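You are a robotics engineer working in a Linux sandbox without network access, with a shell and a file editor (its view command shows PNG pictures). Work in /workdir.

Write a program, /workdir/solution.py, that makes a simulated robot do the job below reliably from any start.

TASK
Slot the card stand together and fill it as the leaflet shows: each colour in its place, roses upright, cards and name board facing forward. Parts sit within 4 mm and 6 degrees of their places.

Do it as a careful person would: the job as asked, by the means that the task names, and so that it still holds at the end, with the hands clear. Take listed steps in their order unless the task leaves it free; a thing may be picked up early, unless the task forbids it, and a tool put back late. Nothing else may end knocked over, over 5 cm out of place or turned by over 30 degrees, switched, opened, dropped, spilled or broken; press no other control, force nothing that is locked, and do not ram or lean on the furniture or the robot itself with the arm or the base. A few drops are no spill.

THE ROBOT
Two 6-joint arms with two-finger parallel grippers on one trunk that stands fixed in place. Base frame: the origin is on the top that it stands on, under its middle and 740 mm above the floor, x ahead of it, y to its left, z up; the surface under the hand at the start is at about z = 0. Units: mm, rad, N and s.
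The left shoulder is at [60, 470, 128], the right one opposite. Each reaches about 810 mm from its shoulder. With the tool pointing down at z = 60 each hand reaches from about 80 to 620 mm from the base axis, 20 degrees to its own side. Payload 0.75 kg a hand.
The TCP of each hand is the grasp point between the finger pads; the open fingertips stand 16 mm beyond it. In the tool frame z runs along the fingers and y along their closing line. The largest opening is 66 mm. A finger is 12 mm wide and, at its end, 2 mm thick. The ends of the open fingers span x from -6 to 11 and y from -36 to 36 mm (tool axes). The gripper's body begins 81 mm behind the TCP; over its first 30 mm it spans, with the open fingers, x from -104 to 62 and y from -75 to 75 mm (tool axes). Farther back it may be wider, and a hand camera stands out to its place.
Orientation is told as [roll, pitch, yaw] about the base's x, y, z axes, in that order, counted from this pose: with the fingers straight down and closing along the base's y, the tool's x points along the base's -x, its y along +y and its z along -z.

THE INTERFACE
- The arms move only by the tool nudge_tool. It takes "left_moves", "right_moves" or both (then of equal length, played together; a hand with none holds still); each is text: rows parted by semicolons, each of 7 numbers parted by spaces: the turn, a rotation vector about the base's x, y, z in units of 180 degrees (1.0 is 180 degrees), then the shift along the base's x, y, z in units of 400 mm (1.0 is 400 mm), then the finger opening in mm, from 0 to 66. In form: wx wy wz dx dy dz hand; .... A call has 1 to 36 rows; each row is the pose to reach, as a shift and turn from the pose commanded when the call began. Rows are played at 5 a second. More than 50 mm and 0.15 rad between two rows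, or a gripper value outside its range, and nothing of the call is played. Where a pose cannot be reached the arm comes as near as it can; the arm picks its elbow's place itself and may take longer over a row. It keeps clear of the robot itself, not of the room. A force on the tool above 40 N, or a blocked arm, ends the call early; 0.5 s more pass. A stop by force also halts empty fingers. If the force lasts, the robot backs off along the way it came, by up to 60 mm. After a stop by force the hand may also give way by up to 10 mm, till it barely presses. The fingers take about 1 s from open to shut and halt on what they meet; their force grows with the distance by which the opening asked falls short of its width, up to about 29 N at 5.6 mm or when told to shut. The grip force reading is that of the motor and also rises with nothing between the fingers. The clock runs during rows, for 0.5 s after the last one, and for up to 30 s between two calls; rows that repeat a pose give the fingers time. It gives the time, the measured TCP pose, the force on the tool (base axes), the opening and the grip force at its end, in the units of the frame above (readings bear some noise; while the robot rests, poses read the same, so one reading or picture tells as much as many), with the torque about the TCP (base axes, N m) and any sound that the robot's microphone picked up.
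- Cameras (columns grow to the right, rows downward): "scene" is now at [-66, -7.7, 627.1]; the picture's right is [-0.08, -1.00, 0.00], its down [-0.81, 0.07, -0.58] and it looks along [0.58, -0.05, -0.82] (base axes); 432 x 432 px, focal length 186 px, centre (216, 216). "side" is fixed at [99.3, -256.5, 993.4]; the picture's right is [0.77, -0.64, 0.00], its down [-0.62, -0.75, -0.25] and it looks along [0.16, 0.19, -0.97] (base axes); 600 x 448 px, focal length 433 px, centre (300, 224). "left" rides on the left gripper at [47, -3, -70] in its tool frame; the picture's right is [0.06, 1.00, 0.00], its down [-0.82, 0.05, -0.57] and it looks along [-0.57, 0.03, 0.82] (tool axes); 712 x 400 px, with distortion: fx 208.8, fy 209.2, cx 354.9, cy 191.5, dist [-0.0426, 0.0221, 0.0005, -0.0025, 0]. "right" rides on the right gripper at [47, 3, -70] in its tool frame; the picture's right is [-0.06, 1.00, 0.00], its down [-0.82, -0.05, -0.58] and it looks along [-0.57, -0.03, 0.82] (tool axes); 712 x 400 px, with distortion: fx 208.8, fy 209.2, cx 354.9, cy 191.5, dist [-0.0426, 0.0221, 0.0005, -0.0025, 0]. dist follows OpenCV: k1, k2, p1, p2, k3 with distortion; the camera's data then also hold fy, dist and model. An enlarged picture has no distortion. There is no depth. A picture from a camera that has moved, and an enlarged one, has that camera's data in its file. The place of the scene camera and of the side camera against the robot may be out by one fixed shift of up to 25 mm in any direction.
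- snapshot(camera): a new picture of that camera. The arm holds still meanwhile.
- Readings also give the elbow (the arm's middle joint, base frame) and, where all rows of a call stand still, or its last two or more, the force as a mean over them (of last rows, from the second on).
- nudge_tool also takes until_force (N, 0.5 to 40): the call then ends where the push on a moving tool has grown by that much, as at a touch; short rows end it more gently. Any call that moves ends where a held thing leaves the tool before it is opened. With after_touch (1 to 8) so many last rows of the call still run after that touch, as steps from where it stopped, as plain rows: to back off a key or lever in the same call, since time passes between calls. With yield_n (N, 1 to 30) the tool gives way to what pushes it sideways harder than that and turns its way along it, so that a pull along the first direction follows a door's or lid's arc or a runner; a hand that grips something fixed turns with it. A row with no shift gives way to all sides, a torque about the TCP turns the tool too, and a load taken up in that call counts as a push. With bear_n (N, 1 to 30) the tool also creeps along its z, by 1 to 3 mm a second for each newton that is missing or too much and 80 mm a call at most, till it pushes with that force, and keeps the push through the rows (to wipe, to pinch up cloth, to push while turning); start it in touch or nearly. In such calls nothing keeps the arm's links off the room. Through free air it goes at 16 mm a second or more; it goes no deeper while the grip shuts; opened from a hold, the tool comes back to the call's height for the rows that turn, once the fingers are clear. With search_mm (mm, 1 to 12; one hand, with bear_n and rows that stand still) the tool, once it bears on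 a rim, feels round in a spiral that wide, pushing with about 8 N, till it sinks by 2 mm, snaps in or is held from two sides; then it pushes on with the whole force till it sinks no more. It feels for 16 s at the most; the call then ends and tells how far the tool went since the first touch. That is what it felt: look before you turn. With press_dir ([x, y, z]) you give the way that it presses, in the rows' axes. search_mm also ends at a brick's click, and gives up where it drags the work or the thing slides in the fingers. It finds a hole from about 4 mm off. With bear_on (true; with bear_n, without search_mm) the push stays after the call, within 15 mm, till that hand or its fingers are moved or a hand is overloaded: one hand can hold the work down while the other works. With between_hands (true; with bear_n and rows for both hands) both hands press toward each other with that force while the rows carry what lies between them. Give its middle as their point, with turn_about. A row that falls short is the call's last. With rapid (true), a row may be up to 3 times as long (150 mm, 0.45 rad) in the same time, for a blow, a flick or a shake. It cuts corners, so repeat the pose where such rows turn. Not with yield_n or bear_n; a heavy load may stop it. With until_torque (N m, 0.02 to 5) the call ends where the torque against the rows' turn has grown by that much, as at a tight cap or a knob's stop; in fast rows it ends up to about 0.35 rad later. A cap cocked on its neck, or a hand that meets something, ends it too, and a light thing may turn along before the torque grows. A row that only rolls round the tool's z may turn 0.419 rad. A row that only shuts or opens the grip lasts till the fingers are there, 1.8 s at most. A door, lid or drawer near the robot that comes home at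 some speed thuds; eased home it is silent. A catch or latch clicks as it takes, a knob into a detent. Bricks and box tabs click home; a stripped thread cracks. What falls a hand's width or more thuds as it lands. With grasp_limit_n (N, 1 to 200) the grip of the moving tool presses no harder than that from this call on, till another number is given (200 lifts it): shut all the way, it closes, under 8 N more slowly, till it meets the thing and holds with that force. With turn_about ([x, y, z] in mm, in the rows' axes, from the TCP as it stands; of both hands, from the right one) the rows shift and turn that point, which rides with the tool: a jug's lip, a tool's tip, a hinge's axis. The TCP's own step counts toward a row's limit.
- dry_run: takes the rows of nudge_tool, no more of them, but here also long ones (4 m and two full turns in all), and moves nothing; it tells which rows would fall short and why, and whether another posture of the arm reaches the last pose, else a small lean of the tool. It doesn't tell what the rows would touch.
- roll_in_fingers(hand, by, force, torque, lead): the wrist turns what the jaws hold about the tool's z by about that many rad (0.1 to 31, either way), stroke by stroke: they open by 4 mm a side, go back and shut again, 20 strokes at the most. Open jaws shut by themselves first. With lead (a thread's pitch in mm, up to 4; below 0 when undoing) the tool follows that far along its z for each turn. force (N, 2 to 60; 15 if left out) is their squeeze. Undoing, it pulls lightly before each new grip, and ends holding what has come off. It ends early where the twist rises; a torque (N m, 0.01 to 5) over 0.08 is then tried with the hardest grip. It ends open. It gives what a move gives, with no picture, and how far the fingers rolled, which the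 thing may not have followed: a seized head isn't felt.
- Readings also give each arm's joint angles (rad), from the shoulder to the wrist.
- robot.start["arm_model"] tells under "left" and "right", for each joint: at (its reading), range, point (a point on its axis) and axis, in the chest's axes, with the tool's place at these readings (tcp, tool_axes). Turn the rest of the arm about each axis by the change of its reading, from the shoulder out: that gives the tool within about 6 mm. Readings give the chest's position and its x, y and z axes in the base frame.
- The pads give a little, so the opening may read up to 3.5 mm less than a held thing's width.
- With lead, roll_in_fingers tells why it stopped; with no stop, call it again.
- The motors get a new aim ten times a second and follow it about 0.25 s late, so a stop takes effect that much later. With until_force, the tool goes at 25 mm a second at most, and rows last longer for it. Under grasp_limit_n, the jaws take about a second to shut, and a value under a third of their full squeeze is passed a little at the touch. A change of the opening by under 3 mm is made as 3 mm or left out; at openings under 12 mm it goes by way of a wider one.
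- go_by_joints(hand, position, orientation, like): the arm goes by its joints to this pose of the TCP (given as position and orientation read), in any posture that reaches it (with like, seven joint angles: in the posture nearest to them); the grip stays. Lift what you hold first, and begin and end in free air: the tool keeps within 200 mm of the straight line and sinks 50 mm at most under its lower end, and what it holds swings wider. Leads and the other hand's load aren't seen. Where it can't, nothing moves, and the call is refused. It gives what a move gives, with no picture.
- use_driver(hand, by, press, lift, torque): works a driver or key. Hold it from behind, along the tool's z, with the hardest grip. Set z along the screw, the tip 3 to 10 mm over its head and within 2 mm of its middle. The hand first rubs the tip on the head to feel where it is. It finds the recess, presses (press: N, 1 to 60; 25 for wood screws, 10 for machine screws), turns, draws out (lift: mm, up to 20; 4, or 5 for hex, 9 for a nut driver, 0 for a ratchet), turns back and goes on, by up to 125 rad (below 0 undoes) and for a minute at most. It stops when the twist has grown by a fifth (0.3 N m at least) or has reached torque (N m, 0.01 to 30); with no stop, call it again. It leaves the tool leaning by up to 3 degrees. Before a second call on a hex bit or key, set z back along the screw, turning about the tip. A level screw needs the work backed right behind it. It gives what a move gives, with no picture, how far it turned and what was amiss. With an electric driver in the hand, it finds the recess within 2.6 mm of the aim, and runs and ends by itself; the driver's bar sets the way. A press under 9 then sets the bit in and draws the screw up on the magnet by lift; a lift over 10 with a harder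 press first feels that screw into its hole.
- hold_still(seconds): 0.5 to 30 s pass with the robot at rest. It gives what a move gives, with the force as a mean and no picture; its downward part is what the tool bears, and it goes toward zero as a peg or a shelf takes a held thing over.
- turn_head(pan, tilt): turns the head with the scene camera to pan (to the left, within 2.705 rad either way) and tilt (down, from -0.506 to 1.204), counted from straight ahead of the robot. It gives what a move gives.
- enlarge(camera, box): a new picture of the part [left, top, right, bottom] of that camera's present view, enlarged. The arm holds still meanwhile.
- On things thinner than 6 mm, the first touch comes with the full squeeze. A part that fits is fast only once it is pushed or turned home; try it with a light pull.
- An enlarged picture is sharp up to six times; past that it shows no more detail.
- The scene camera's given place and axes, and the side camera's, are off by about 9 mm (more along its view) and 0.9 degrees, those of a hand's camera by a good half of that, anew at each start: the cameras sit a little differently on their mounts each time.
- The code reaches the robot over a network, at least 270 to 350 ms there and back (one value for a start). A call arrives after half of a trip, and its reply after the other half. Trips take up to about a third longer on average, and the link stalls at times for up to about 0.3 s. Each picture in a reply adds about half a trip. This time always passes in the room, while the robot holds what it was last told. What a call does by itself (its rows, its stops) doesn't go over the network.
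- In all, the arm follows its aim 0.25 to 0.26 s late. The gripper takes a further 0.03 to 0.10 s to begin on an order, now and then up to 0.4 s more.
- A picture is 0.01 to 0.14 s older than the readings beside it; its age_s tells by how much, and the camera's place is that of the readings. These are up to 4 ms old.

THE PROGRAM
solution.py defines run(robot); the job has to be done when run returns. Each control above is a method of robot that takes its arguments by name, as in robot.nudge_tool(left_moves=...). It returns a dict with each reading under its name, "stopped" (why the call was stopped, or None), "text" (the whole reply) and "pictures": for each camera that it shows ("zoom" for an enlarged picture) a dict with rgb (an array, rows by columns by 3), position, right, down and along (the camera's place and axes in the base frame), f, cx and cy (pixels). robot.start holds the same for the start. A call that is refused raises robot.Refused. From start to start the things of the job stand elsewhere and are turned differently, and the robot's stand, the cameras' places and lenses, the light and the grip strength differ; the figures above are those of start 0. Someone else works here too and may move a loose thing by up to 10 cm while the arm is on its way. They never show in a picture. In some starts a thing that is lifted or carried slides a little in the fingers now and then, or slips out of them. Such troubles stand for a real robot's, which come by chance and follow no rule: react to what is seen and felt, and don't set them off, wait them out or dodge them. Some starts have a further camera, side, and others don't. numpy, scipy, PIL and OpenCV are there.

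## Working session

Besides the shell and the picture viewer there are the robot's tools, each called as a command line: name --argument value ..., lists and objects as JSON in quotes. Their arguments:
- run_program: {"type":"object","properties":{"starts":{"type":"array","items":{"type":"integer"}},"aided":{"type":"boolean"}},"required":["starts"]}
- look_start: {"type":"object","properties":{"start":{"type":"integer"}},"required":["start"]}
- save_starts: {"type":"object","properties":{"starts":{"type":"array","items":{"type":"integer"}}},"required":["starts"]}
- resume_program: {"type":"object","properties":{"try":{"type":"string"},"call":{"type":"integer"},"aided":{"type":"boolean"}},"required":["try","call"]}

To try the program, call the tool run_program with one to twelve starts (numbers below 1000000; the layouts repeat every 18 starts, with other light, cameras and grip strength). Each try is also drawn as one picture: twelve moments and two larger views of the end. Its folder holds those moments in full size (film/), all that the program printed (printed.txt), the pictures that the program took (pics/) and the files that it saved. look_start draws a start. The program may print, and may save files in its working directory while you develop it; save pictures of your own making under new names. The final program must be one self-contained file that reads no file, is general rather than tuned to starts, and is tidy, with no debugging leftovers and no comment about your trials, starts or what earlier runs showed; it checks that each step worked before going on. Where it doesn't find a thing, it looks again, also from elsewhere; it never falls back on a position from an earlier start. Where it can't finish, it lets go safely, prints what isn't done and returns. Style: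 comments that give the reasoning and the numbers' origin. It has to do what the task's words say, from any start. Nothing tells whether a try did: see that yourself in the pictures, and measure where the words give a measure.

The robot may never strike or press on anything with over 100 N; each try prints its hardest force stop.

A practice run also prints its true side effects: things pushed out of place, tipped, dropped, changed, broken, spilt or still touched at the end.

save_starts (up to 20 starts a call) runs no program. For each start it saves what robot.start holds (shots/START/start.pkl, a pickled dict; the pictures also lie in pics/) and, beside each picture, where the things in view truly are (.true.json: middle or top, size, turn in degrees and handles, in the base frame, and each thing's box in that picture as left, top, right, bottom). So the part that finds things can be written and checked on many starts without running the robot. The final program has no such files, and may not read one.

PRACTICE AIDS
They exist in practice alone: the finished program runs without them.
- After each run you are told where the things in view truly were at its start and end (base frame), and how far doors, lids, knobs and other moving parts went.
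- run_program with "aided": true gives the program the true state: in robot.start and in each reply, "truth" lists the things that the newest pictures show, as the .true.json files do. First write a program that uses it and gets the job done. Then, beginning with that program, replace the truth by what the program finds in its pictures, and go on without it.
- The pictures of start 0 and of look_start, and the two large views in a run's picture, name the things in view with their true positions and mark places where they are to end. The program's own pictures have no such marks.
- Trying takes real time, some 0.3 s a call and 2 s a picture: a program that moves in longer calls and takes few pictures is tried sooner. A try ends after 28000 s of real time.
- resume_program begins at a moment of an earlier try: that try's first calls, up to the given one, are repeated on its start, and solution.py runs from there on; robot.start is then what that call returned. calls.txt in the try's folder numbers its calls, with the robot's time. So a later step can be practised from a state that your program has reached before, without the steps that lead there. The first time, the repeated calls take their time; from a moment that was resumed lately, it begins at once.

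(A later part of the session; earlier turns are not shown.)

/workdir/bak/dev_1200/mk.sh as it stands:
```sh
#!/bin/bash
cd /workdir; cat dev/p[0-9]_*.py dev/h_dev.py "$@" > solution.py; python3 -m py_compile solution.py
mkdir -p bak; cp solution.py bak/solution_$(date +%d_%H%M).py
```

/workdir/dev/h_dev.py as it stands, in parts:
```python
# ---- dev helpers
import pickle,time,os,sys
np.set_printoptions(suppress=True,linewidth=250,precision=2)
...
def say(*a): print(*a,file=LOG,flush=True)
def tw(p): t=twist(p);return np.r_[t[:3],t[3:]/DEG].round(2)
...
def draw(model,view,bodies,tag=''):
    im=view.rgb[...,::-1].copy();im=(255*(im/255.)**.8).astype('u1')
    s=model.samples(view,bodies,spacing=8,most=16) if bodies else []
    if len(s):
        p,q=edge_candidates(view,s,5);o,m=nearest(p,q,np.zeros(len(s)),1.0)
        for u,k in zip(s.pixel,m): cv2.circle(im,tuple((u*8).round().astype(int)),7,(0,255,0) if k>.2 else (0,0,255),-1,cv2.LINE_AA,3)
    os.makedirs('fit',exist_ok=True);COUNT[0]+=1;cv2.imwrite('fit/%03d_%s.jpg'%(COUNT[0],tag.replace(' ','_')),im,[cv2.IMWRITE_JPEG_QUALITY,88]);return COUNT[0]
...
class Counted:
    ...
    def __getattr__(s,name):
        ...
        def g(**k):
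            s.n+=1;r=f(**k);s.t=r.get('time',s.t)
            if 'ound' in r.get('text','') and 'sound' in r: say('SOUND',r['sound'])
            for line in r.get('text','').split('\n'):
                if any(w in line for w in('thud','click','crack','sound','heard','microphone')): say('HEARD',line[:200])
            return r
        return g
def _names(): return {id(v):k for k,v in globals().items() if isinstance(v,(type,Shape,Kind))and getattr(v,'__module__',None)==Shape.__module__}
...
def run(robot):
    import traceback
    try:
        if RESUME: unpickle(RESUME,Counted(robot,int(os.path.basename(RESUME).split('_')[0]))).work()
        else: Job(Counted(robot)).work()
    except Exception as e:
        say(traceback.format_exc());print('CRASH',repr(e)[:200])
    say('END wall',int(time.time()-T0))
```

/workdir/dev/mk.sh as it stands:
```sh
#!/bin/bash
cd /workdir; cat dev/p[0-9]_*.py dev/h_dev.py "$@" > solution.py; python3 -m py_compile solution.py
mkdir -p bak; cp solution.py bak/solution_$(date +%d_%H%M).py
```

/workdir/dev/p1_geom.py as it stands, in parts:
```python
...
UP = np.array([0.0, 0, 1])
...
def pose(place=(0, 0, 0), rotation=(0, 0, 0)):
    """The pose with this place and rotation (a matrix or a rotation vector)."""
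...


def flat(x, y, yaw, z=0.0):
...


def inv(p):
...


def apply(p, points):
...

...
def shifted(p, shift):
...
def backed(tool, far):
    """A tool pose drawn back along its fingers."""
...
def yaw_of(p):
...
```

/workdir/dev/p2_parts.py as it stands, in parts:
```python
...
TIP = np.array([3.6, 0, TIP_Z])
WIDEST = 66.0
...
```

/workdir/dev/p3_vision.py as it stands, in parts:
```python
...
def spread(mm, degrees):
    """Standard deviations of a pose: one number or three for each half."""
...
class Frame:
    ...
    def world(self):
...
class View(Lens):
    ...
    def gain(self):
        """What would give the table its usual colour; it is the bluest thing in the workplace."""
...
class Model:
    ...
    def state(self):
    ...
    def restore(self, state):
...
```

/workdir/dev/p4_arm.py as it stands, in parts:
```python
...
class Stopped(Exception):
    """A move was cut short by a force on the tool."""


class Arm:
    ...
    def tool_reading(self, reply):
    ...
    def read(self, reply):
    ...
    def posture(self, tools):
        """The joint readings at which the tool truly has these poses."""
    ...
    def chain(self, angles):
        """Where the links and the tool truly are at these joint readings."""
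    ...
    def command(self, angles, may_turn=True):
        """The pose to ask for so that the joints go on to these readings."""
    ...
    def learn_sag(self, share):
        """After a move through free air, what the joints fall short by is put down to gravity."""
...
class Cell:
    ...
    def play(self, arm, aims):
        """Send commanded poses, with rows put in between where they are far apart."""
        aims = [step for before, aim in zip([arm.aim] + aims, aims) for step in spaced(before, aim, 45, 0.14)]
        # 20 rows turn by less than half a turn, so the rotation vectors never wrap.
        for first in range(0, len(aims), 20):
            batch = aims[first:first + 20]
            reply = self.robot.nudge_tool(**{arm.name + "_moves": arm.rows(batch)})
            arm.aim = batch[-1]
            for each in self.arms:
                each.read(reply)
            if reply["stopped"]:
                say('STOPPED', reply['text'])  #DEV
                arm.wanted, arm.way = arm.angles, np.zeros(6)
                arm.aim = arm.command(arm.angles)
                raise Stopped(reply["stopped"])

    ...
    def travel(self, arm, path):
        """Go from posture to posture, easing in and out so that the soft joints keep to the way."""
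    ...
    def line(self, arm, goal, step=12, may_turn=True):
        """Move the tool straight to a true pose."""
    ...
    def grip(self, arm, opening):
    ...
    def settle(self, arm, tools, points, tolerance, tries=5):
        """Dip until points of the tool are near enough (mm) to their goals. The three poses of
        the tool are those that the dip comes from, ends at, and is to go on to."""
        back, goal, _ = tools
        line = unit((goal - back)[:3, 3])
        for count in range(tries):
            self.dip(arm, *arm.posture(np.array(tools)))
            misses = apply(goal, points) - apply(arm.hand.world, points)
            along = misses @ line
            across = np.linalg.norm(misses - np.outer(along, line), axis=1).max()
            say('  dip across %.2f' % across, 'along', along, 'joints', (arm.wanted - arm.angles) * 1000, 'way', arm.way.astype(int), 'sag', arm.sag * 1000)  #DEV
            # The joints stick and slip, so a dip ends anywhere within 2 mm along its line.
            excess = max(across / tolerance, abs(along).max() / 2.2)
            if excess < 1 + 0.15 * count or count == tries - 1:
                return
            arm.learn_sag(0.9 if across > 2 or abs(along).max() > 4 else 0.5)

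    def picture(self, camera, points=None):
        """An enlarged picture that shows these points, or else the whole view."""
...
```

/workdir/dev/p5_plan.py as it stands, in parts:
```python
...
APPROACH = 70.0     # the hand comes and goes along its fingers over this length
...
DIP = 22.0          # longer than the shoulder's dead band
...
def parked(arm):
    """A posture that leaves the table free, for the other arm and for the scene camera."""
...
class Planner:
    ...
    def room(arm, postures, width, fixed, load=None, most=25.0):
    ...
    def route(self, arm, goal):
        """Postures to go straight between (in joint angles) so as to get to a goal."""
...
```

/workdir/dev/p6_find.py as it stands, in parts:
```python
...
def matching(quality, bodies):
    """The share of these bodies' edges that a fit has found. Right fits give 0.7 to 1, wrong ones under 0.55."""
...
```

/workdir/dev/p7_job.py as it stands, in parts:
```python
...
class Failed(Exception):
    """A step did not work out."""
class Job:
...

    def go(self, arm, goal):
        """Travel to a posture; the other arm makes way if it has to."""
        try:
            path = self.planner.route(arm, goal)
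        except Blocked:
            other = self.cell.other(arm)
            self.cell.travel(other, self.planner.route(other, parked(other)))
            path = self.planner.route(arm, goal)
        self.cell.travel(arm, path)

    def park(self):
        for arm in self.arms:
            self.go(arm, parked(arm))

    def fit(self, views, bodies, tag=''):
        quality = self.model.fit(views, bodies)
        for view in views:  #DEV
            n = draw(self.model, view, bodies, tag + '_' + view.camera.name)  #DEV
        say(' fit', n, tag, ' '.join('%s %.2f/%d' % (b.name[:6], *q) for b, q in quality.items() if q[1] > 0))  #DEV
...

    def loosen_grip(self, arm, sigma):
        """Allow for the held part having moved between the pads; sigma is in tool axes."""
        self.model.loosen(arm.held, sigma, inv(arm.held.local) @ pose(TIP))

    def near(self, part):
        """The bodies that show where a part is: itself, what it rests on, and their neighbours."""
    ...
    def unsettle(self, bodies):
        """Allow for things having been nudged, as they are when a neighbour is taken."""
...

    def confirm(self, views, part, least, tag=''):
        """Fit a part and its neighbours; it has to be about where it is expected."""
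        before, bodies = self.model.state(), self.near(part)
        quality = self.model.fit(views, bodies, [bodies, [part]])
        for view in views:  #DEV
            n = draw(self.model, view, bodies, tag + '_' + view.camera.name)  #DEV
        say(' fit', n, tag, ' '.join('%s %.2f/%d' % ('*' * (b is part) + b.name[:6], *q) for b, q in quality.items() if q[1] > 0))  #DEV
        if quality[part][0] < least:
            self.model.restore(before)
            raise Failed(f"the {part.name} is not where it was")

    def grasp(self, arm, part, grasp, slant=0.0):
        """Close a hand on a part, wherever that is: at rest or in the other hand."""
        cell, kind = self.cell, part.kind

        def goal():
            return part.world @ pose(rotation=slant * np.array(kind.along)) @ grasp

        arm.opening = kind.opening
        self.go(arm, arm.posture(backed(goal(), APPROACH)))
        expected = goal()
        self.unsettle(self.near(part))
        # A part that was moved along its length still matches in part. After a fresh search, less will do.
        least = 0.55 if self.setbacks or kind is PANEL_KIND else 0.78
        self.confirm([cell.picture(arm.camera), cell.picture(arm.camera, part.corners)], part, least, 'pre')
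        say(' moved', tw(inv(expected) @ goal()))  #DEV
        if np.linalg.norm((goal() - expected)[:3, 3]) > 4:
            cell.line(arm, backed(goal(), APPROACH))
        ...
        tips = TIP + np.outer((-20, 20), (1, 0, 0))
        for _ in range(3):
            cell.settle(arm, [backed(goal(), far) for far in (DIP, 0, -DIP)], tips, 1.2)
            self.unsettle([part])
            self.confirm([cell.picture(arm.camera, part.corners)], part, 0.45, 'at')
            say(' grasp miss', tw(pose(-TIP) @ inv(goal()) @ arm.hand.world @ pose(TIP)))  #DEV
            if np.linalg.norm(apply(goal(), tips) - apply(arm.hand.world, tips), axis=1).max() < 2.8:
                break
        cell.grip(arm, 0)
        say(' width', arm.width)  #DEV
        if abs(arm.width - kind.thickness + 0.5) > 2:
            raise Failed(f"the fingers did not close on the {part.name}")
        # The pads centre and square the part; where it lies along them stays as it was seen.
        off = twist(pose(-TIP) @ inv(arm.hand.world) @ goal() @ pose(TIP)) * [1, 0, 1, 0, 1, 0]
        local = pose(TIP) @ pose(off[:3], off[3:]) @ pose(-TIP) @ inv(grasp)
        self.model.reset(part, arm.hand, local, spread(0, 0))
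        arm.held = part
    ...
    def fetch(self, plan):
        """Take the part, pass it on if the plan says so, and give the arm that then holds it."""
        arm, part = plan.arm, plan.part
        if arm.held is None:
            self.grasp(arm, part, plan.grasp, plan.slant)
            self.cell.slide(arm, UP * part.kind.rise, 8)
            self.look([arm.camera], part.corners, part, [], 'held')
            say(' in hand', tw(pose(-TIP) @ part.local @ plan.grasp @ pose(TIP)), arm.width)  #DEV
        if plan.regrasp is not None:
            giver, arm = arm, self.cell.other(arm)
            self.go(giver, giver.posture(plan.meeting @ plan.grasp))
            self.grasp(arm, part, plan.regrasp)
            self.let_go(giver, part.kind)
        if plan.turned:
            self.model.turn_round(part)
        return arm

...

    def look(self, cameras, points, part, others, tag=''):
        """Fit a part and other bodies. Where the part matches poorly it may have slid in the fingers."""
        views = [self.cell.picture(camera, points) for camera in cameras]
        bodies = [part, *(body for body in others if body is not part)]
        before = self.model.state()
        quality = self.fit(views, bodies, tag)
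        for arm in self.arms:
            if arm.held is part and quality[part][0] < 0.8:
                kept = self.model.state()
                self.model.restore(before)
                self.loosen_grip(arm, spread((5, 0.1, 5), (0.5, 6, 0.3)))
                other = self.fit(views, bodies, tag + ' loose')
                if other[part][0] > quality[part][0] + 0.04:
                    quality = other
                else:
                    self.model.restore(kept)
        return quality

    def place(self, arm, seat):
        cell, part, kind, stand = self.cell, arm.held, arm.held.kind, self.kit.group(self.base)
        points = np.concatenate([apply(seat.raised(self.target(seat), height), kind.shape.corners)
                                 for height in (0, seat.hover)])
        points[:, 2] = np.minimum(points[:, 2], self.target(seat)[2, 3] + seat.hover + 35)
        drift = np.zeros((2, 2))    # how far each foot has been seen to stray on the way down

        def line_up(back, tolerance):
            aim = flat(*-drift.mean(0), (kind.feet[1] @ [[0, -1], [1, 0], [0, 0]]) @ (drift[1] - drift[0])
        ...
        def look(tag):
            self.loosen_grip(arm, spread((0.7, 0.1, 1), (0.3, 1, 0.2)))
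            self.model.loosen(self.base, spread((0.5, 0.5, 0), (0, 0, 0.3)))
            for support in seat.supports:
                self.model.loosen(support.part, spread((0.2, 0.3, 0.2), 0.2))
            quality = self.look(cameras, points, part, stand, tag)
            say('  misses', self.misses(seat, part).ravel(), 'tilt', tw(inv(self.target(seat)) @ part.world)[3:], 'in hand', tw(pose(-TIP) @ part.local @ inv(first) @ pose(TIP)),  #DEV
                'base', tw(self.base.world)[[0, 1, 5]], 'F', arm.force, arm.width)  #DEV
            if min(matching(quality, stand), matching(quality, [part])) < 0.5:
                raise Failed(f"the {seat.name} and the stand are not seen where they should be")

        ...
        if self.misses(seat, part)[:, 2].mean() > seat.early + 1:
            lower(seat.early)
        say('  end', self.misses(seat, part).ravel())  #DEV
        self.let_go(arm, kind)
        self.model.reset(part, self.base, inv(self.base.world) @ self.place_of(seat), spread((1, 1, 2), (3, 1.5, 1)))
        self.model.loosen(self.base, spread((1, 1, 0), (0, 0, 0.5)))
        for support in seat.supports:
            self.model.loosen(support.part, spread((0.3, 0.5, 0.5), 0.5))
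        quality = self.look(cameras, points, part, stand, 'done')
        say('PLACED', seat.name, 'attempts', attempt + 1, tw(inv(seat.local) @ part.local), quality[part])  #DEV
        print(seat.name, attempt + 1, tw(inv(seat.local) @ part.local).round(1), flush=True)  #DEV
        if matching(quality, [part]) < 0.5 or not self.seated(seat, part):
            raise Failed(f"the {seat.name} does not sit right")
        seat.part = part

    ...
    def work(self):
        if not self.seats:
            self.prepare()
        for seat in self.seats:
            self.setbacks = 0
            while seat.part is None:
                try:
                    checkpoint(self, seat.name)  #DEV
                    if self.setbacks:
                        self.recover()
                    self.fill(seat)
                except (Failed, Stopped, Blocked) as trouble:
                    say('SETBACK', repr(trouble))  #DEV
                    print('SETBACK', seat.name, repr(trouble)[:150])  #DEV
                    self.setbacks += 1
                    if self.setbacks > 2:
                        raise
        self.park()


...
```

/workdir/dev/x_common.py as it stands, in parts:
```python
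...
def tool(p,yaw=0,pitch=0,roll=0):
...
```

```bash
cd /workdir/dev; cat > /tmp/ed.py <<'E'
def sub(f,a,b,n=1):
    s=open(f).read();assert s.count(a)>=1,(f,a);assert n!=1 or s.count(a)==1,(f,a,s.count(a));open(f,'w').write(s.replace(a,b))
def cut(f,a,b,new):
    s=open(f).read();i=s.index(a);j=s.index(b,i) if b else len(s);open(f,'w').write(s[:i]+new+s[j:])
E
cp /tmp/ed.py ed.py; python3 - <<'E'
from ed import *
f='p4_arm.py'
sub(f,'''                say('STOPPED', reply['text'])  #DEV
                arm.wanted, arm.way = arm.angles, np.zeros(6)
                arm.aim = arm.command(arm.angles)
''','''                say('STOPPED', reply['stopped'], tw(arm.hand.world), arm.force, arm.width)  #DEV
                # After a stop the commanded pose is the measured one.
                arm.aim, arm.wanted, arm.way = arm.tool_reading(reply), arm.angles, np.zeros(6)
''')
sub(f,'''        the tool are those that the dip comes from, ends at, and is to go on to."""''','''        the tool are those that the dip comes from, ends at, and is to go on to. Gives False
        where something seems to hold the tool up: a free dip falls short by under 6 mm."""''')
sub(f,'''            # The joints stick and slip, so a dip''','''            if max(across, along.max()) > 6:
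                return False
            # The joints stick and slip, so a dip''')
sub(f,'''count == tries - 1:
                return
''','''count == tries - 1:
                return True
''')
sub(f,'"""A move was cut short by a force on the tool."""','"""A move was cut short: by a force on the tool, or because the load has left it."""')
f='p7_job.py'
cut(f,"    def go(self","    def park",'''    def go(self, arm, goal):
        """Travel to a posture; the other arm makes way if it has to."""
        try:
            path = self.planner.route(arm, goal)
        except Blocked:
            other = self.cell.other(arm)
            self.cell.travel(other, self.planner.route(other, parked(other)))
            path = self.planner.route(arm, goal)
        self.cell.travel(arm, path)

    def make_way(self, arm, tools):
        """Send the other arm off if it is empty and near where this one is about to work."""
        other = self.cell.other(arm)
        bulk = other.bulk(other.wanted[None], WIDEST)[0]
        if other.held is None and self.planner.room(arm, arm.posture(np.array(tools)), WIDEST, bulk, arm.load).min() < 20:
            self.go(other, parked(other))

''')
cut(f,"    def confirm(","    def grasp(",'''    def fit_part(self, views, part, others, tag=''):
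        """Fit a part and other bodies. Where the part matches poorly, the fit starts again from
        other guesses: a held part may have slid down between the pads, a standing one leans."""
        model, bodies = self.model, [part, *(body for body in others if body is not part)]
        holder = next((arm for arm in self.arms if part.parent is arm.hand), None)
        before, best, placed = model.state(), None, part.world
        for rank in range(6 if holder else 3):
            model.restore(before)
            if rank and holder:
                closing = holder.hand.world[:3, 1]
                part.local = inv(holder.hand.world) @ shifted(placed, (closing * closing[2] - UP) * 9 * (rank - 1))
                self.loosen_grip(holder, spread((5, 0.1, 5), (0.5, 6, 0.3)))
            elif rank and part.parent:
                part.local = flat(*part.local[:2, 3], yaw_of(part.local), part.local[2, 3]) @ pose(
                    rotation=((-1) ** rank * part.kind.play[3], 0, 0))
            quality = model.fit(views, bodies, [bodies, [part]])
            # The further a guess is from what was expected, the more it has to gain.
            score = quality[part][0] - 0.03 * rank
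            if best is None or score > best[0]:
                best = score, quality, model.state(), rank
            if best[0] > (0.78 if rank < 1 or not holder else 0.45):
                break
        model.restore(best[2])
        for view in views:  #DEV
            n = draw(self.model, view, bodies, tag + '_' + view.camera.name)  #DEV
        say(' fit', n, tag, 'rank%d' % best[3], ' '.join('%s %.2f/%d' % (b.name[:6], *q) for b, q in best[1].items() if q[1] > 0 or b is part))  #DEV
        return best[1]

    def confirm(self, arm, part, tag=''):
        """Look at a part with the hand that is to take it; it has to be about where it is expected."""
        before, group = self.model.state(), [part] if self.held(part) else self.kit.group(part.chain()[-1])
        views = [self.cell.picture(arm.camera, points) for points in (None, part.corners)]
        quality = self.fit_part(views, part, self.near(part), tag)
        # A thing that was moved along its length still matches in part. After a fresh search, less will do.
        least = 0.5 if self.setbacks or self.held(part) else 0.75 if part.parent is None else 0.62
        if quality[part][0] < 0.4 or matching(quality, [body for body in group if body in quality]) < least:
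            self.model.restore(before)
            raise Failed(f"the {part.name} is not where it was")

''')
sub(f,'''    def loosen_grip(self''','''    def held(self, part):
        return any(arm.held is part for arm in self.arms)

    def loosen_grip(self''')
cut(f,"        arm.opening = kind.opening\n        self.go(arm, arm.posture(backed(goal(), APPROACH)))","        cell.grip(arm, 0)",'''        self.make_way(arm, [backed(goal(), APPROACH), goal(), shifted(goal(), UP * kind.rise)])
        arm.opening = kind.opening
        self.go(arm, arm.posture(backed(goal(), APPROACH)))
        expected = goal()
        self.unsettle(self.near(part))
        self.confirm(arm, part, 'pre')
        say(' moved', tw(inv(expected) @ goal()))  #DEV
        if np.linalg.norm((goal() - expected)[:3, 3]) > 4:
            cell.line(arm, backed(goal(), APPROACH))
        cell.line(arm, backed(goal(), DIP))
        arm.learn_sag(0.7)
        self.confirm(arm, part, 'close')
        tips = TIP + np.outer((-20, 20), (1, 0, 0))
        for count in range(3):
            free = cell.settle(arm, [backed(goal(), far) for far in (DIP, 0, -DIP)], tips, 1.2)
            self.unsettle([part])
            self.confirm(arm, part, 'at')
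            say(' grasp miss', tw(pose(-TIP) @ inv(goal()) @ arm.hand.world @ pose(TIP)))  #DEV
            if np.linalg.norm(apply(goal(), tips) - apply(arm.hand.world, tips), axis=1).max() < 2.8 + count:
                break
            if not free:
                arm.learn_sag(0.4)
        else:
            raise Failed(f"the fingers do not get round the {part.name}")
''')
sub(f,"            self.look([arm.camera], part.corners, part, [], 'held')\n","            self.fit_part([self.cell.picture(arm.camera, part.corners)], part, [], 'held')\n")
cut(f,"    def look(self, cameras","    def place(","")
sub(f,"            quality = self.look(cameras, points, part, stand, tag)\n","            quality = self.fit_part([cell.picture(camera, points) for camera in cameras], part, stand, tag)\n")
sub(f,"            if min(matching(quality, stand), matching(quality, [part])) < 0.5:","            if matching(quality, stand) < 0.5 or quality[part][0] < 0.33:")
sub(f,"        quality = self.look(cameras, points, part, stand, 'done')\n","        quality = self.fit_part([cell.picture(camera, part.corners) for camera in cameras], part, stand, 'done')\n")
sub(f,"        if matching(quality, [part]) < 0.5 or not","        if quality[part][0] < 0.45 or not")
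sub(f,'''            except Blocked:
                continue
        return []
''','''            except Blocked:
                continue
        self.make_way(arm, tools)
        return []
''')
f='h_dev.py'
cut(f,"            if 'ound' in r.get","            return r","""            for line in r.get('text','').split('\\n'):
                if line and not re.match(r'(time|left|right)(_[a-z_ ]+)?:|chest |head pan|(left|right) joints allow|stops so far|stopped in',line) and name!='enlarge': say('TEXT',s.n,line[:200])
""")
sub(f,"import pickle,time","import re,pickle,time")
E
./mk.sh; python3 - <<'E'
import cv2,glob
im=cv2.imread('/workdir/runs/018_start20/pics/'+sorted(f.split('/')[-1] for f in glob.glob('/workdir/runs/018_start20/pics/*png'))[0]);print(im.shape)
E
python3 tile.py 018_start20:12,13,14
```

```text
(400, 712, 3)
```

View /tmp/v.png

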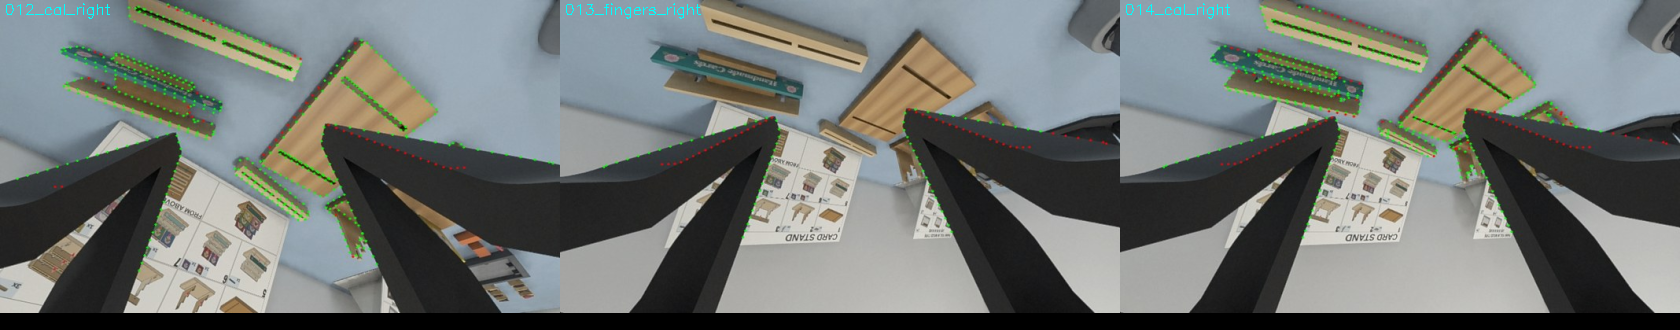

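```bash
cd /workdir/dev; sed -i "/print(seat.name, attempt + 1/d" p7_job.py; python3 - <<'E'
from ed import *
sub('h_dev.py',"    say('END wall'","    else: print('DONE')\n    say('END wall'")
sub('p7_job.py',"repr(trouble)[:150]","repr(trouble)[:90]")
E
./mk.sh
```

```text
(no output)
```

run_program --starts '[24,33,36,39,40,41,43,48,49,50]'

```text
start 24: the program ran to its end; ended at 1017 s after 566 calls; force stops 0; side effects: none; picture: runs/019_start24/film.png
truly, at the start (base frame, mm): card stand base middle [205.0, -41.0, 10.0], turned -11.0 degrees; stepped side panel middle [507.0, 269.0, 64.0], turned 148.0 degrees; stepped side panel middle [545.0, 246.0, 64.0], turned 148.0 degrees; card ledge middle [161.0, -272.0, 15.0], turned 27.0 degrees; card ledge middle [289.0, -330.0, 15.0], turned 91.0 degrees; card ledge middle [357.0, -310.0, 15.0], turned -82.0 degrees; name board middle [430.0, -295.0, 21.0], turned -85.0 degrees; back rail middle [472.0, -291.0, 25.0], turned -85.0 degrees; greeting card middle [314.0, 235.0, 50.0], turned -60.0 degrees; greeting card middle [313.0, 359.0, 50.0], turned -60.0 degrees; greeting card middle [258.0, 203.0, 50.0], turned -60.0 degrees; greeting card middle [362.0, 262.0, 50.0], turned -60.0 degrees; greeting card middle [204.0, 297.0, 50.0], turned -60.0 degrees; greeting card middle [260.0, 329.0, 50.0], turned -60.0 degrees; low slotted block middle [451.0, -293.0, 7.0], turned -85.0 degrees; wide slotted block middle [285.0, 281.0, 10.0], turned -60.0 degrees
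truly, at the end (base frame, mm): card stand base middle [205.0, -41.0, 10.0], turned -11.0 degrees; stepped side panel middle [274.0, -54.0, 65.0], turned -11.0 degrees; stepped side panel middle [136.0, -28.0, 65.0], turned -11.0 degrees; card ledge middle [204.0, -43.0, 68.0], turned -11.0 degrees; card ledge middle [210.0, -11.0, 98.0], turned -11.0 degrees; card ledge middle [198.0, -76.0, 38.0], turned 169.0 degrees; name board middle [194.0, -98.0, 36.0], turned -11.0 degrees; back rail middle [215.0, 13.0, 114.0], turned -11.0 degrees; greeting card middle [149.0, -65.0, 80.0], turned -11.0 degrees; greeting card middle [246.0, -85.0, 80.0], turned -11.0 degrees; greeting card middle [155.0, -32.0, 110.0], turned -11.0 degrees; greeting card middle [253.0, -52.0, 110.0], turned -11.0 degrees; greeting card middle [161.0, -4.0, 140.0], turned -11.0 degrees; greeting card middle [261.0, -18.0, 140.0], turned -11.0 degrees; long locking wedge middle [294.0, 535.0, 11.0], turned -90.0 degrees; short locking wedge middle [294.0, 450.0, 11.0], turned -90.0 degrees
DONE

start 33: the program ran to its end; ended at 1142 s after 635 calls; force stops 0; side effects: none; picture: runs/019_start33/film.png
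truly, at the start (base frame, mm): card stand base middle [265.0, -94.0, 10.0], turned -14.0 degrees; stepped side panel middle [433.0, 116.0, 64.0], turned 172.0 degrees; stepped side panel middle [476.0, 110.0, 64.0], turned 172.0 degrees; card ledge middle [220.0, -491.0, 15.0], turned -120.0 degrees; card ledge middle [320.0, -374.0, 15.0], turned -86.0 degrees; card ledge middle [374.0, -363.0, 15.0], turned -89.0 degrees; name board middle [425.0, -373.0, 21.0], turned -99.0 degrees; back rail middle [467.0, -380.0, 25.0], turned -99.0 degrees; greeting card middle [247.0, 107.0, 50.0], turned -115.0 degrees; greeting card middle [347.0, 180.0, 50.0], turned -115.0 degrees; greeting card middle [188.0, 135.0, 50.0], turned -115.0 degrees; greeting card middle [297.0, 84.0, 50.0], turned -115.0 degrees; greeting card middle [233.0, 233.0, 50.0], turned -115.0 degrees; greeting card middle [292.0, 205.0, 50.0], turned -115.0 degrees; short slotted block middle [455.0, 113.0, 8.0], turned -98.0 degrees; wide slotted block middle [267.0, 157.0, 10.0], turned -115.0 degrees
truly, at the end (base frame, mm): card stand base middle [265.0, -94.0, 10.0], turned -14.0 degrees; stepped side panel middle [197.0, -78.0, 65.0], turned 166.0 degrees; stepped side panel middle [333.0, -111.0, 65.0], turned 166.0 degrees; card ledge middle [273.0, -60.0, 38.0], turned 166.0 degrees; card ledge middle [258.0, -124.0, 98.0], turned -14.0 degrees; card ledge middle [266.0, -92.0, 68.0], turned -14.0 degrees; name board middle [279.0, -38.0, 36.0], turned 166.0 degrees; back rail middle [252.0, -148.0, 114.0], turned 166.0 degrees; greeting card middle [324.0, -69.0, 80.0], turned 166.0 degrees; greeting card middle [224.0, -50.0, 80.0], turned 166.0 degrees; greeting card middle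 [313.0, -104.0, 110.0], turned 167.0 degrees; greeting card middle [217.0, -80.0, 110.0], turned 166.0 degrees; greeting card middle [305.0, -136.0, 140.0], turned 166.0 degrees; greeting card middle [210.0, -109.0, 140.0], turned 166.0 degrees; long locking wedge middle [294.0, 435.0, 11.0], turned -90.0 degrees; letterpress chase middle [319.0, 600.0, 10.0], turned -90.0 degrees
SETBACK front ledge Failed('the ledge is not where it was')
DONE

start 36: the program ran to its end; ended at 256 s after 123 calls; force stops 0; side effects: none; picture: runs/019_start36/film.png
truly, at the start (base frame, mm): card stand base middle [277.0, -34.0, 10.0], turned -33.0 degrees; stepped side panel middle [539.0, 177.0, 64.0], turned 160.0 degrees; stepped side panel middle [580.0, 162.0, 64.0], turned 160.0 degrees; card ledge middle [160.0, -278.0, 15.0], turned -144.0 degrees; card ledge middle [299.0, -355.0, 15.0], turned -81.0 degrees; card ledge middle [376.0, -329.0, 15.0], turned -97.0 degrees; name board middle [440.0, -278.0, 21.0], turned -89.0 degrees; back rail middle [482.0, -278.0, 25.0], turned -89.0 degrees; greeting card middle [294.0, 184.0, 50.0], turned -93.0 degrees; greeting card middle [359.0, 289.0, 50.0], turned -93.0 degrees; greeting card middle [229.0, 187.0, 50.0], turned -93.0 degrees; greeting card middle [349.0, 181.0, 50.0], turned -93.0 degrees; greeting card middle [234.0, 295.0, 50.0], turned -93.0 degrees; greeting card middle [299.0, 292.0, 50.0], turned -93.0 degrees; wide slotted block middle [294.0, 238.0, 10.0], turned -93.0 degrees; short slotted block middle [559.0, 169.0, 8.0], turned -110.0 degrees
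truly, at the end (base frame, mm): card stand base middle [277.0, -34.0, 10.0], turned -33.0 degrees; stepped side panel middle [336.0, -72.0, 65.0], turned 147.0 degrees; stepped side panel middle [571.0, 162.0, 64.0], turned 160.0 degrees; card ledge middle [160.0, -278.0, 15.0], turned -144.0 degrees; card ledge middle [299.0, -355.0, 15.0], turned -81.0 degrees; card ledge middle [376.0, -329.0, 15.0], turned -97.0 degrees; name board middle [440.0, -278.0, 21.0], turned -89.0 degrees; back rail middle [482.0, -278.0, 25.0], turned -89.0 degrees; greeting card middle [294.0, 184.0, 50.0], turned -93.0 degrees; greeting card middle [359.0, 289.0, 50.0], turned -93.0 degrees; greeting card middle [229.0, 187.0, 50.0], turned -93.0 degrees; greeting card middle [349.0, 181.0, 50.0], turned -93.0 degrees; greeting card middle [234.0, 295.0, 50.0], turned -93.0 degrees; greeting card middle [299.0, 292.0, 50.0], turned -93.0 degrees; short slotted block middle [556.0, 169.0, 8.0], turned -110.0 degrees; wide slotted block middle [294.0, 238.0, 10.0], turned -93.0 degrees
SETBACK right panel Failed('the panel is not where it was')
SETBACK right panel Failed('the panel is not where it was')
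SETBACK right panel Failed('the panel is not where it was')
CRASH Failed('the panel is not where it was')

start 39: the program ran to its end; ended at 1045 s after 577 calls; force stops 0; side effects: none; picture: runs/019_start39/film.png
truly, at the start (base frame, mm): card stand base middle [193.0, -29.0, 10.0], turned -2.0 degrees; stepped side panel middle [566.0, 187.0, 64.0], turned -157.0 degrees; stepped side panel middle [606.0, 205.0, 64.0], turned -157.0 degrees; card ledge middle [184.0, -285.0, 15.0], turned -128.0 degrees; card ledge middle [305.0, -261.0, 15.0], turned 80.0 degrees; card ledge middle [375.0, -250.0, 15.0], turned -91.0 degrees; name board middle [425.0, -248.0, 21.0], turned -97.0 degrees; back rail middle [467.0, -254.0, 25.0], turned -97.0 degrees; greeting card middle [295.0, 156.0, 50.0], turned -91.0 degrees; greeting card middle [357.0, 263.0, 50.0], turned -91.0 degrees; greeting card middle [231.0, 157.0, 50.0], turned -91.0 degrees; greeting card middle [351.0, 155.0, 50.0], turned -91.0 degrees; greeting card middle [232.0, 265.0, 50.0], turned -91.0 degrees; greeting card middle [297.0, 264.0, 50.0], turned -91.0 degrees; wide slotted block middle [294.0, 210.0, 10.0], turned -91.0 degrees; low slotted block middle [446.0, -251.0, 7.0], turned -97.0 degrees
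truly, at the end (base frame, mm): card stand base middle [193.0, -29.0, 10.0], turned -1.0 degrees; stepped side panel middle [263.0, -31.0, 65.0], turned 179.0 degrees; stepped side panel middle [123.0, -27.0, 65.0], turned 179.0 degrees; card ledge middle [193.0, 7.0, 38.0], turned 179.0 degrees; card ledge middle [193.0, -26.0, 68.0], turned 179.0 degrees; card ledge middle [192.0, -59.0, 98.0], turned 179.0 degrees; name board middle [194.0, 30.0, 36.0], turned 179.0 degrees; back rail middle [191.0, -84.0, 114.0], turned 179.0 degrees; greeting card middle [244.0, 6.0, 80.0], turned 179.0 degrees; greeting card middle [143.0, 10.0, 80.0], turned 179.0 degrees; greeting card middle [242.0, -25.0, 110.0], turned 179.0 degrees; greeting card middle [143.0, -28.0, 110.0], turned 179.0 degrees; greeting card middle [242.0, -60.0, 140.0], turned 179.0 degrees; greeting card middle [142.0, -56.0, 140.0], turned 179.0 degrees; short locking wedge middle [294.0, 500.0, 11.0], turned -90.0 degrees; long spacing bar middle [359.0, 545.0, 8.0], turned -88.0 degrees
DONE

start 40: the program ran to its end; ended at 1056 s after 595 calls; force stops 0; side effects: none; picture: runs/019_start40/film.png
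truly, at the start (base frame, mm): card stand base middle [255.0, 3.0, 10.0], turned 105.0 degrees; stepped side panel middle [465.0, 245.0, 64.0], turned 142.0 degrees; stepped side panel middle [499.0, 218.0, 64.0], turned 142.0 degrees; card ledge middle [106.0, -225.0, 15.0], turned 88.0 degrees; card ledge middle [269.0, -274.0, 15.0], turned -76.0 degrees; card ledge middle [365.0, -307.0, 15.0], turned -89.0 degrees; name board middle [419.0, -268.0, 21.0], turned -86.0 degrees; back rail middle [460.0, -265.0, 25.0], turned -86.0 degrees; greeting card middle [280.0, 237.0, 50.0], turned -104.0 degrees; greeting card middle [365.0, 327.0, 50.0], turned -104.0 degrees; greeting card middle [217.0, 253.0, 50.0], turned -104.0 degrees; greeting card middle [333.0, 223.0, 50.0], turned -104.0 degrees; greeting card middle [244.0, 358.0, 50.0], turned -104.0 degrees; greeting card middle [307.0, 342.0, 50.0], turned -104.0 degrees; wide slotted block middle [291.0, 290.0, 10.0], turned -104.0 degrees; short slotted block middle [482.0, 231.0, 8.0], turned -128.0 degrees
truly, at the end (base frame, mm): card stand base middle [255.0, 3.0, 10.0], turned 105.0 degrees; stepped side panel middle [274.0, -64.0, 65.0], turned -75.0 degrees; stepped side panel middle [237.0, 71.0, 65.0], turned -75.0 degrees; card ledge middle [252.0, 2.0, 68.0], turned -75.0 degrees; card ledge middle [284.0, 11.0, 98.0], turned 105.0 degrees; card ledge middle [221.0, -6.0, 38.0], turned 105.0 degrees; name board middle [198.0, -12.0, 36.0], turned -75.0 degrees; back rail middle [308.0, 18.0, 114.0], turned -75.0 degrees; greeting card middle [206.0, 43.0, 80.0], turned -75.0 degrees; greeting card middle [232.0, -55.0, 80.0], turned -75.0 degrees; greeting card middle [238.0, 51.0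, 110.0], turned -75.0 degrees; greeting card middle [264.0, -46.0, 110.0], turned -75.0 degrees; greeting card middle [271.0, 60.0, 140.0], turned 105.0 degrees; greeting card middle [298.0, -38.0, 140.0], turned -75.0 degrees; long locking wedge middle [294.0, 535.0, 11.0], turned -90.0 degrees; short locking wedge middle [294.0, 450.0, 11.0], turned -90.0 degrees
SETBACK back rail Failed('the back rail and the stand are not seen where they should be')
DONE

start 41: the program ran to its end; ended at 1349 s after 693 calls; force stops 0; side effects: fair card green is still touched; picture: runs/019_start41/film.png
truly, at the start (base frame, mm): card stand base middle [327.0, -105.0, 10.0], turned -91.0 degrees; stepped side panel middle [549.0, 110.0, 64.0], turned -177.0 degrees; stepped side panel middle [593.0, 112.0, 64.0], turned -177.0 degrees; card ledge middle [182.0, -252.0, 15.0], turned -88.0 degrees; card ledge middle [249.0, -372.0, 15.0], turned -100.0 degrees; card ledge middle [335.0, -360.0, 15.0], turned 82.0 degrees; name board middle [404.0, -379.0, 21.0], turned -95.0 degrees; back rail middle [446.0, -382.0, 25.0], turned -95.0 degrees; greeting card middle [255.0, 122.0, 50.0], turned -68.0 degrees; greeting card middle [270.0, 245.0, 50.0], turned -68.0 degrees; greeting card middle [194.0, 98.0, 50.0], turned -68.0 degrees; greeting card middle [306.0, 143.0, 50.0], turned -68.0 degrees; greeting card middle [154.0, 198.0, 50.0], turned -68.0 degrees; greeting card middle [214.0, 222.0, 50.0], turned -68.0 degrees; wide slotted block middle [232.0, 171.0, 10.0], turned -68.0 degrees; short slotted block middle [571.0, 111.0, 8.0], turned -87.0 degrees
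truly, at the end (base frame, mm): card stand base middle [326.0, -105.0, 10.0], turned -91.0 degrees; stepped side panel middle [328.0, -35.0, 65.0], turned -91.0 degrees; stepped side panel middle [324.0, -175.0, 65.0], turned -91.0 degrees; card ledge middle [323.0, -105.0, 68.0], turned 89.0 degrees; card ledge middle [356.0, -106.0, 98.0], turned 89.0 degrees; card ledge middle [291.0, -104.0, 38.0], turned -91.0 degrees; name board middle [267.0, -104.0, 36.0], turned -91.0 degrees; back rail middle [381.0, -107.0, 114.0], turned -91.0 degrees; greeting card middle [254.0, 122.0, 50.0], turned -68.0 degrees; greeting card middle [270.0, 244.0, 50.0], turned -68.0 degrees; greeting card middle [326.0, -55.0, 110.0], turned -91.0 degrees; greeting card middle [283.0, -66.0, 292.0], turned -98.0 degrees; greeting card middle [360.0, -56.0, 140.0], turned -91.0 degrees; greeting card middle [353.0, -157.0, 140.0], turned -91.0 degrees; low slotted block middle [421.0, -381.0, 7.0], turned -95.0 degrees; wide slotted block middle [232.0, 171.0, 10.0], turned -68.0 degrees
SETBACK right panel Failed('the panel is not where it was')
SETBACK middle ledge Failed('the ledge is not where it was')
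SETBACK green card Blocked('no free way')
SETBACK green card Blocked('no free way')
SETBACK green card Failed('the green card would not go in')
CRASH Failed('the green card would not go in')

start 43: the program ran to its end; ended at 1160 s after 627 calls; force stops 0; side effects: none; picture: runs/019_start43/film.png
truly, at the start (base frame, mm): card stand base middle [221.0, 89.0, 10.0], turned 164.0 degrees; stepped side panel middle [479.0, 343.0, 64.0], turned -154.0 degrees; stepped side panel middle [518.0, 362.0, 64.0], turned -154.0 degrees; card ledge middle [256.0, -182.0, 15.0], turned 98.0 degrees; card ledge middle [312.0, -165.0, 15.0], turned -90.0 degrees; card ledge middle [134.0, -194.0, 15.0], turned -97.0 degrees; name board middle [364.0, -154.0, 21.0], turned -82.0 degrees; back rail middle [405.0, -148.0, 25.0], turned -82.0 degrees; greeting card middle [255.0, 319.0, 50.0], turned -114.0 degrees; greeting card middle [353.0, 394.0, 50.0], turned -114.0 degrees; greeting card middle [195.0, 345.0, 50.0], turned -114.0 degrees; greeting card middle [305.0, 297.0, 50.0], turned -114.0 degrees; greeting card middle [239.0, 444.0, 50.0], turned -114.0 degrees; greeting card middle [298.0, 418.0, 50.0], turned -114.0 degrees; wide slotted block middle [274.0, 370.0, 10.0], turned -114.0 degrees; low slotted block middle [385.0, -151.0, 7.0], turned -82.0 degrees
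truly, at the end (base frame, mm): card stand base middle [221.0, 92.0, 10.0], turned 164.0 degrees; stepped side panel middle [289.0, 72.0, 65.0], turned -16.0 degrees; stepped side panel middle [154.0, 111.0, 65.0], turned -16.0 degrees; card ledge middle [221.0, 89.0, 68.0], turned -16.0 degrees; card ledge middle [230.0, 121.0, 98.0], turned 164.0 degrees; card ledge middle [211.0, 58.0, 38.0], turned 164.0 degrees; name board middle [205.0, 35.0, 36.0], turned -16.0 degrees; back rail middle [236.0, 145.0, 114.0], turned -16.0 degrees; greeting card middle [163.0, 74.0, 80.0], turned -16.0 degrees; greeting card middle [260.0, 44.0, 80.0], turned -16.0 degrees; greeting card middle [173.0, 105.0, 110.0], turned -16.0 degrees; greeting card middle [268.0, 77.0, 110.0], turned -16.0 degrees; greeting card middle [182.0, 137.0, 140.0], turned -16.0 degrees; greeting card middle [278.0, 109.0, 140.0], turned -16.0 degrees; short locking wedge middle [294.0, 550.0, 11.0], turned -90.0 degrees; double bearing block middle [184.0, -565.0, 18.0], turned -90.0 degrees
SETBACK middle ledge Failed('the ledge is not where it was')
DONE

start 48: the program ran to its end; ended at 1243 s after 711 calls; force stops 0; side effects: none; picture: runs/019_start48/film.png
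truly, at the start (base frame, mm): card stand base middle [207.0, -2.0, 10.0], turned 165.0 degrees; stepped side panel middle [496.0, 230.0, 64.0], turned 151.0 degrees; stepped side panel middle [535.0, 209.0, 64.0], turned 151.0 degrees; card ledge middle [62.0, -224.0, 15.0], turned 122.0 degrees; card ledge middle [232.0, -265.0, 15.0], turned -88.0 degrees; card ledge middle [421.0, -3.0, 15.0], turned -111.0 degrees; name board middle [372.0, -300.0, 21.0], turned -76.0 degrees; back rail middle [413.0, -290.0, 25.0], turned -76.0 degrees; greeting card middle [220.0, 203.0, 50.0], turned -104.0 degrees; greeting card middle [304.0, 294.0, 50.0], turned -104.0 degrees; greeting card middle [157.0, 218.0, 50.0], turned -104.0 degrees; greeting card middle [274.0, 190.0, 50.0], turned -104.0 degrees; greeting card middle [182.0, 323.0, 50.0], turned -104.0 degrees; greeting card middle [245.0, 308.0, 50.0], turned -104.0 degrees; wide slotted block middle [230.0, 256.0, 10.0], turned -104.0 degrees; short slotted block middle [516.0, 220.0, 8.0], turned -119.0 degrees
truly, at the end (base frame, mm): card stand base middle [206.0, -5.0, 10.0], turned 165.0 degrees; stepped side panel middle [138.0, 13.0, 65.0], turned 165.0 degrees; stepped side panel middle [273.0, -23.0, 65.0], turned 165.0 degrees; card ledge middle [215.0, 29.0, 38.0], turned 165.0 degrees; card ledge middle [207.0, -2.0, 68.0], turned -15.0 degrees; card ledge middle [198.0, -34.0, 98.0], turned -15.0 degrees; name board middle [221.0, 52.0, 36.0], turned 165.0 degrees; back rail middle [192.0, -58.0, 114.0], turned 165.0 degrees; greeting card middle [264.0, 17.0, 80.0], turned 165.0 degrees; greeting card middle [167.0, 40.0, 80.0], turned 165.0 degrees; greeting card middle [255.0, -16.0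, 110.0], turned 165.0 degrees; greeting card middle [158.0, 12.0, 110.0], turned 165.0 degrees; greeting card middle [246.0, -46.0, 140.0], turned 165.0 degrees; greeting card middle [149.0, -23.0, 140.0], turned 165.0 degrees; long spacing bar middle [309.0, 495.0, 8.0], turned -88.0 degrees; long locking wedge middle [244.0, 535.0, 11.0], turned -90.0 degrees
SETBACK back ledge Stopped('stopped in row 6 (right hand): the held thing left the tool; the commanded pose i
DONE

start 49: the program ran to its end; ended at 1045 s after 592 calls; force stops 0; side effects: none; picture: runs/019_start49/film.png
truly, at the start (base frame, mm): card stand base middle [209.0, 32.0, 10.0], turned -173.0 degrees; stepped side panel middle [500.0, 278.0, 64.0], turned 149.0 degrees; stepped side panel middle [537.0, 256.0, 64.0], turned 149.0 degrees; card ledge middle [34.0, -231.0, 15.0], turned -121.0 degrees; card ledge middle [179.0, -196.0, 15.0], turned 80.0 degrees; card ledge middle [286.0, -196.0, 15.0], turned -73.0 degrees; name board middle [381.0, -239.0, 21.0], turned -104.0 degrees; back rail middle [421.0, -249.0, 25.0], turned -104.0 degrees; greeting card middle [217.0, 285.0, 50.0], turned -124.0 degrees; greeting card middle [327.0, 341.0, 50.0], turned -124.0 degrees; greeting card middle [164.0, 322.0, 50.0], turned -124.0 degrees; greeting card middle [263.0, 255.0, 50.0], turned -124.0 degrees; greeting card middle [224.0, 411.0, 50.0], turned -124.0 degrees; greeting card middle [278.0, 375.0, 50.0], turned -124.0 degrees; short slotted block middle [519.0, 267.0, 8.0], turned -121.0 degrees; card stand leaflet middle [576.0, -61.0, 133.0], turned -92.0 degrees
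truly, at the end (base frame, mm): card stand base middle [209.0, 33.0, 10.0], turned -173.0 degrees; stepped side panel middle [278.0, 42.0, 65.0], turned 7.0 degrees; stepped side panel middle [139.0, 25.0, 65.0], turned 7.0 degrees; card ledge middle [209.0, 31.0, 68.0], turned -173.0 degrees; card ledge middle [205.0, 64.0, 98.0], turned 7.0 degrees; card ledge middle [213.0, -2.0, 38.0], turned -173.0 degrees; name board middle [216.0, -25.0, 36.0], turned 7.0 degrees; back rail middle [202.0, 88.0, 114.0], turned -173.0 degrees; greeting card middle [164.0, -7.0, 80.0], turned 7.0 degrees; greeting card middle [263.0, 6.0, 80.0], turned 7.0 degrees; greeting card middle [160.0, 26.0, 110.0], turned 7.0 degrees; greeting card middle [259.0, 39.0, 110.0], turned 7.0 degrees; greeting card middle [155.0, 58.0, 140.0], turned 7.0 degrees; greeting card middle [255.0, 72.0, 140.0], turned 7.0 degrees; short locking wedge middle [244.0, 500.0, 11.0], turned -90.0 degrees; long spacing bar middle [309.0, 545.0, 8.0], turned -88.0 degrees
DONE

start 50: the program ran to its end; ended at 1049 s after 582 calls; force stops 0; side effects: none; picture: runs/019_start50/film.png
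truly, at the start (base frame, mm): card stand base middle [234.0, 90.0, 10.0], turned -176.0 degrees; stepped side panel middle [441.0, 369.0, 64.0], turned 140.0 degrees; stepped side panel middle [475.0, 341.0, 64.0], turned 140.0 degrees; card ledge middle [144.0, -140.0, 15.0], turned -32.0 degrees; card ledge middle [294.0, -207.0, 15.0], turned -82.0 degrees; card ledge middle [362.0, -167.0, 15.0], turned -88.0 degrees; name board middle [418.0, -151.0, 21.0], turned -96.0 degrees; back rail middle [460.0, -155.0, 25.0], turned -96.0 degrees; greeting card middle [216.0, 313.0, 50.0], turned -112.0 degrees; greeting card middle [311.0, 391.0, 50.0], turned -112.0 degrees; greeting card middle [155.0, 337.0, 50.0], turned -112.0 degrees; greeting card middle [267.0, 292.0, 50.0], turned -112.0 degrees; greeting card middle [196.0, 437.0, 50.0], turned -112.0 degrees; greeting card middle [256.0, 413.0, 50.0], turned -112.0 degrees; low slotted block middle [439.0, -153.0, 7.0], turned -96.0 degrees; card stand leaflet middle [596.0, 1.0, 133.0], turned -90.0 degrees
truly, at the end (base frame, mm): card stand base middle [234.0, 90.0, 10.0], turned -176.0 degrees; stepped side panel middle [303.0, 96.0, 65.0], turned 4.0 degrees; stepped side panel middle [164.0, 86.0, 65.0], turned 4.0 degrees; card ledge middle [231.0, 121.0, 98.0], turned 4.0 degrees; card ledge middle [236.0, 55.0, 38.0], turned -176.0 degrees; card ledge middle [234.0, 88.0, 68.0], turned 4.0 degrees; name board middle [237.0, 32.0, 36.0], turned 4.0 degrees; back rail middle [230.0, 146.0, 114.0], turned 4.0 degrees; greeting card middle [186.0, 52.0, 80.0], turned 3.0 degrees; greeting card middle [285.0, 59.0, 80.0], turned 4.0 degrees; greeting card middle [183.0, 85.0, 110.0], turned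 4.0 degrees; greeting card middle [284.0, 92.0, 110.0], turned 4.0 degrees; greeting card middle [181.0, 117.0, 140.0], turned 4.0 degrees; greeting card middle [280.0, 124.0, 140.0], turned 4.0 degrees; short locking wedge middle [294.0, 550.0, 11.0], turned -90.0 degrees; double bearing block middle [184.0, -565.0, 18.0], turned -90.0 degrees
DONE
```

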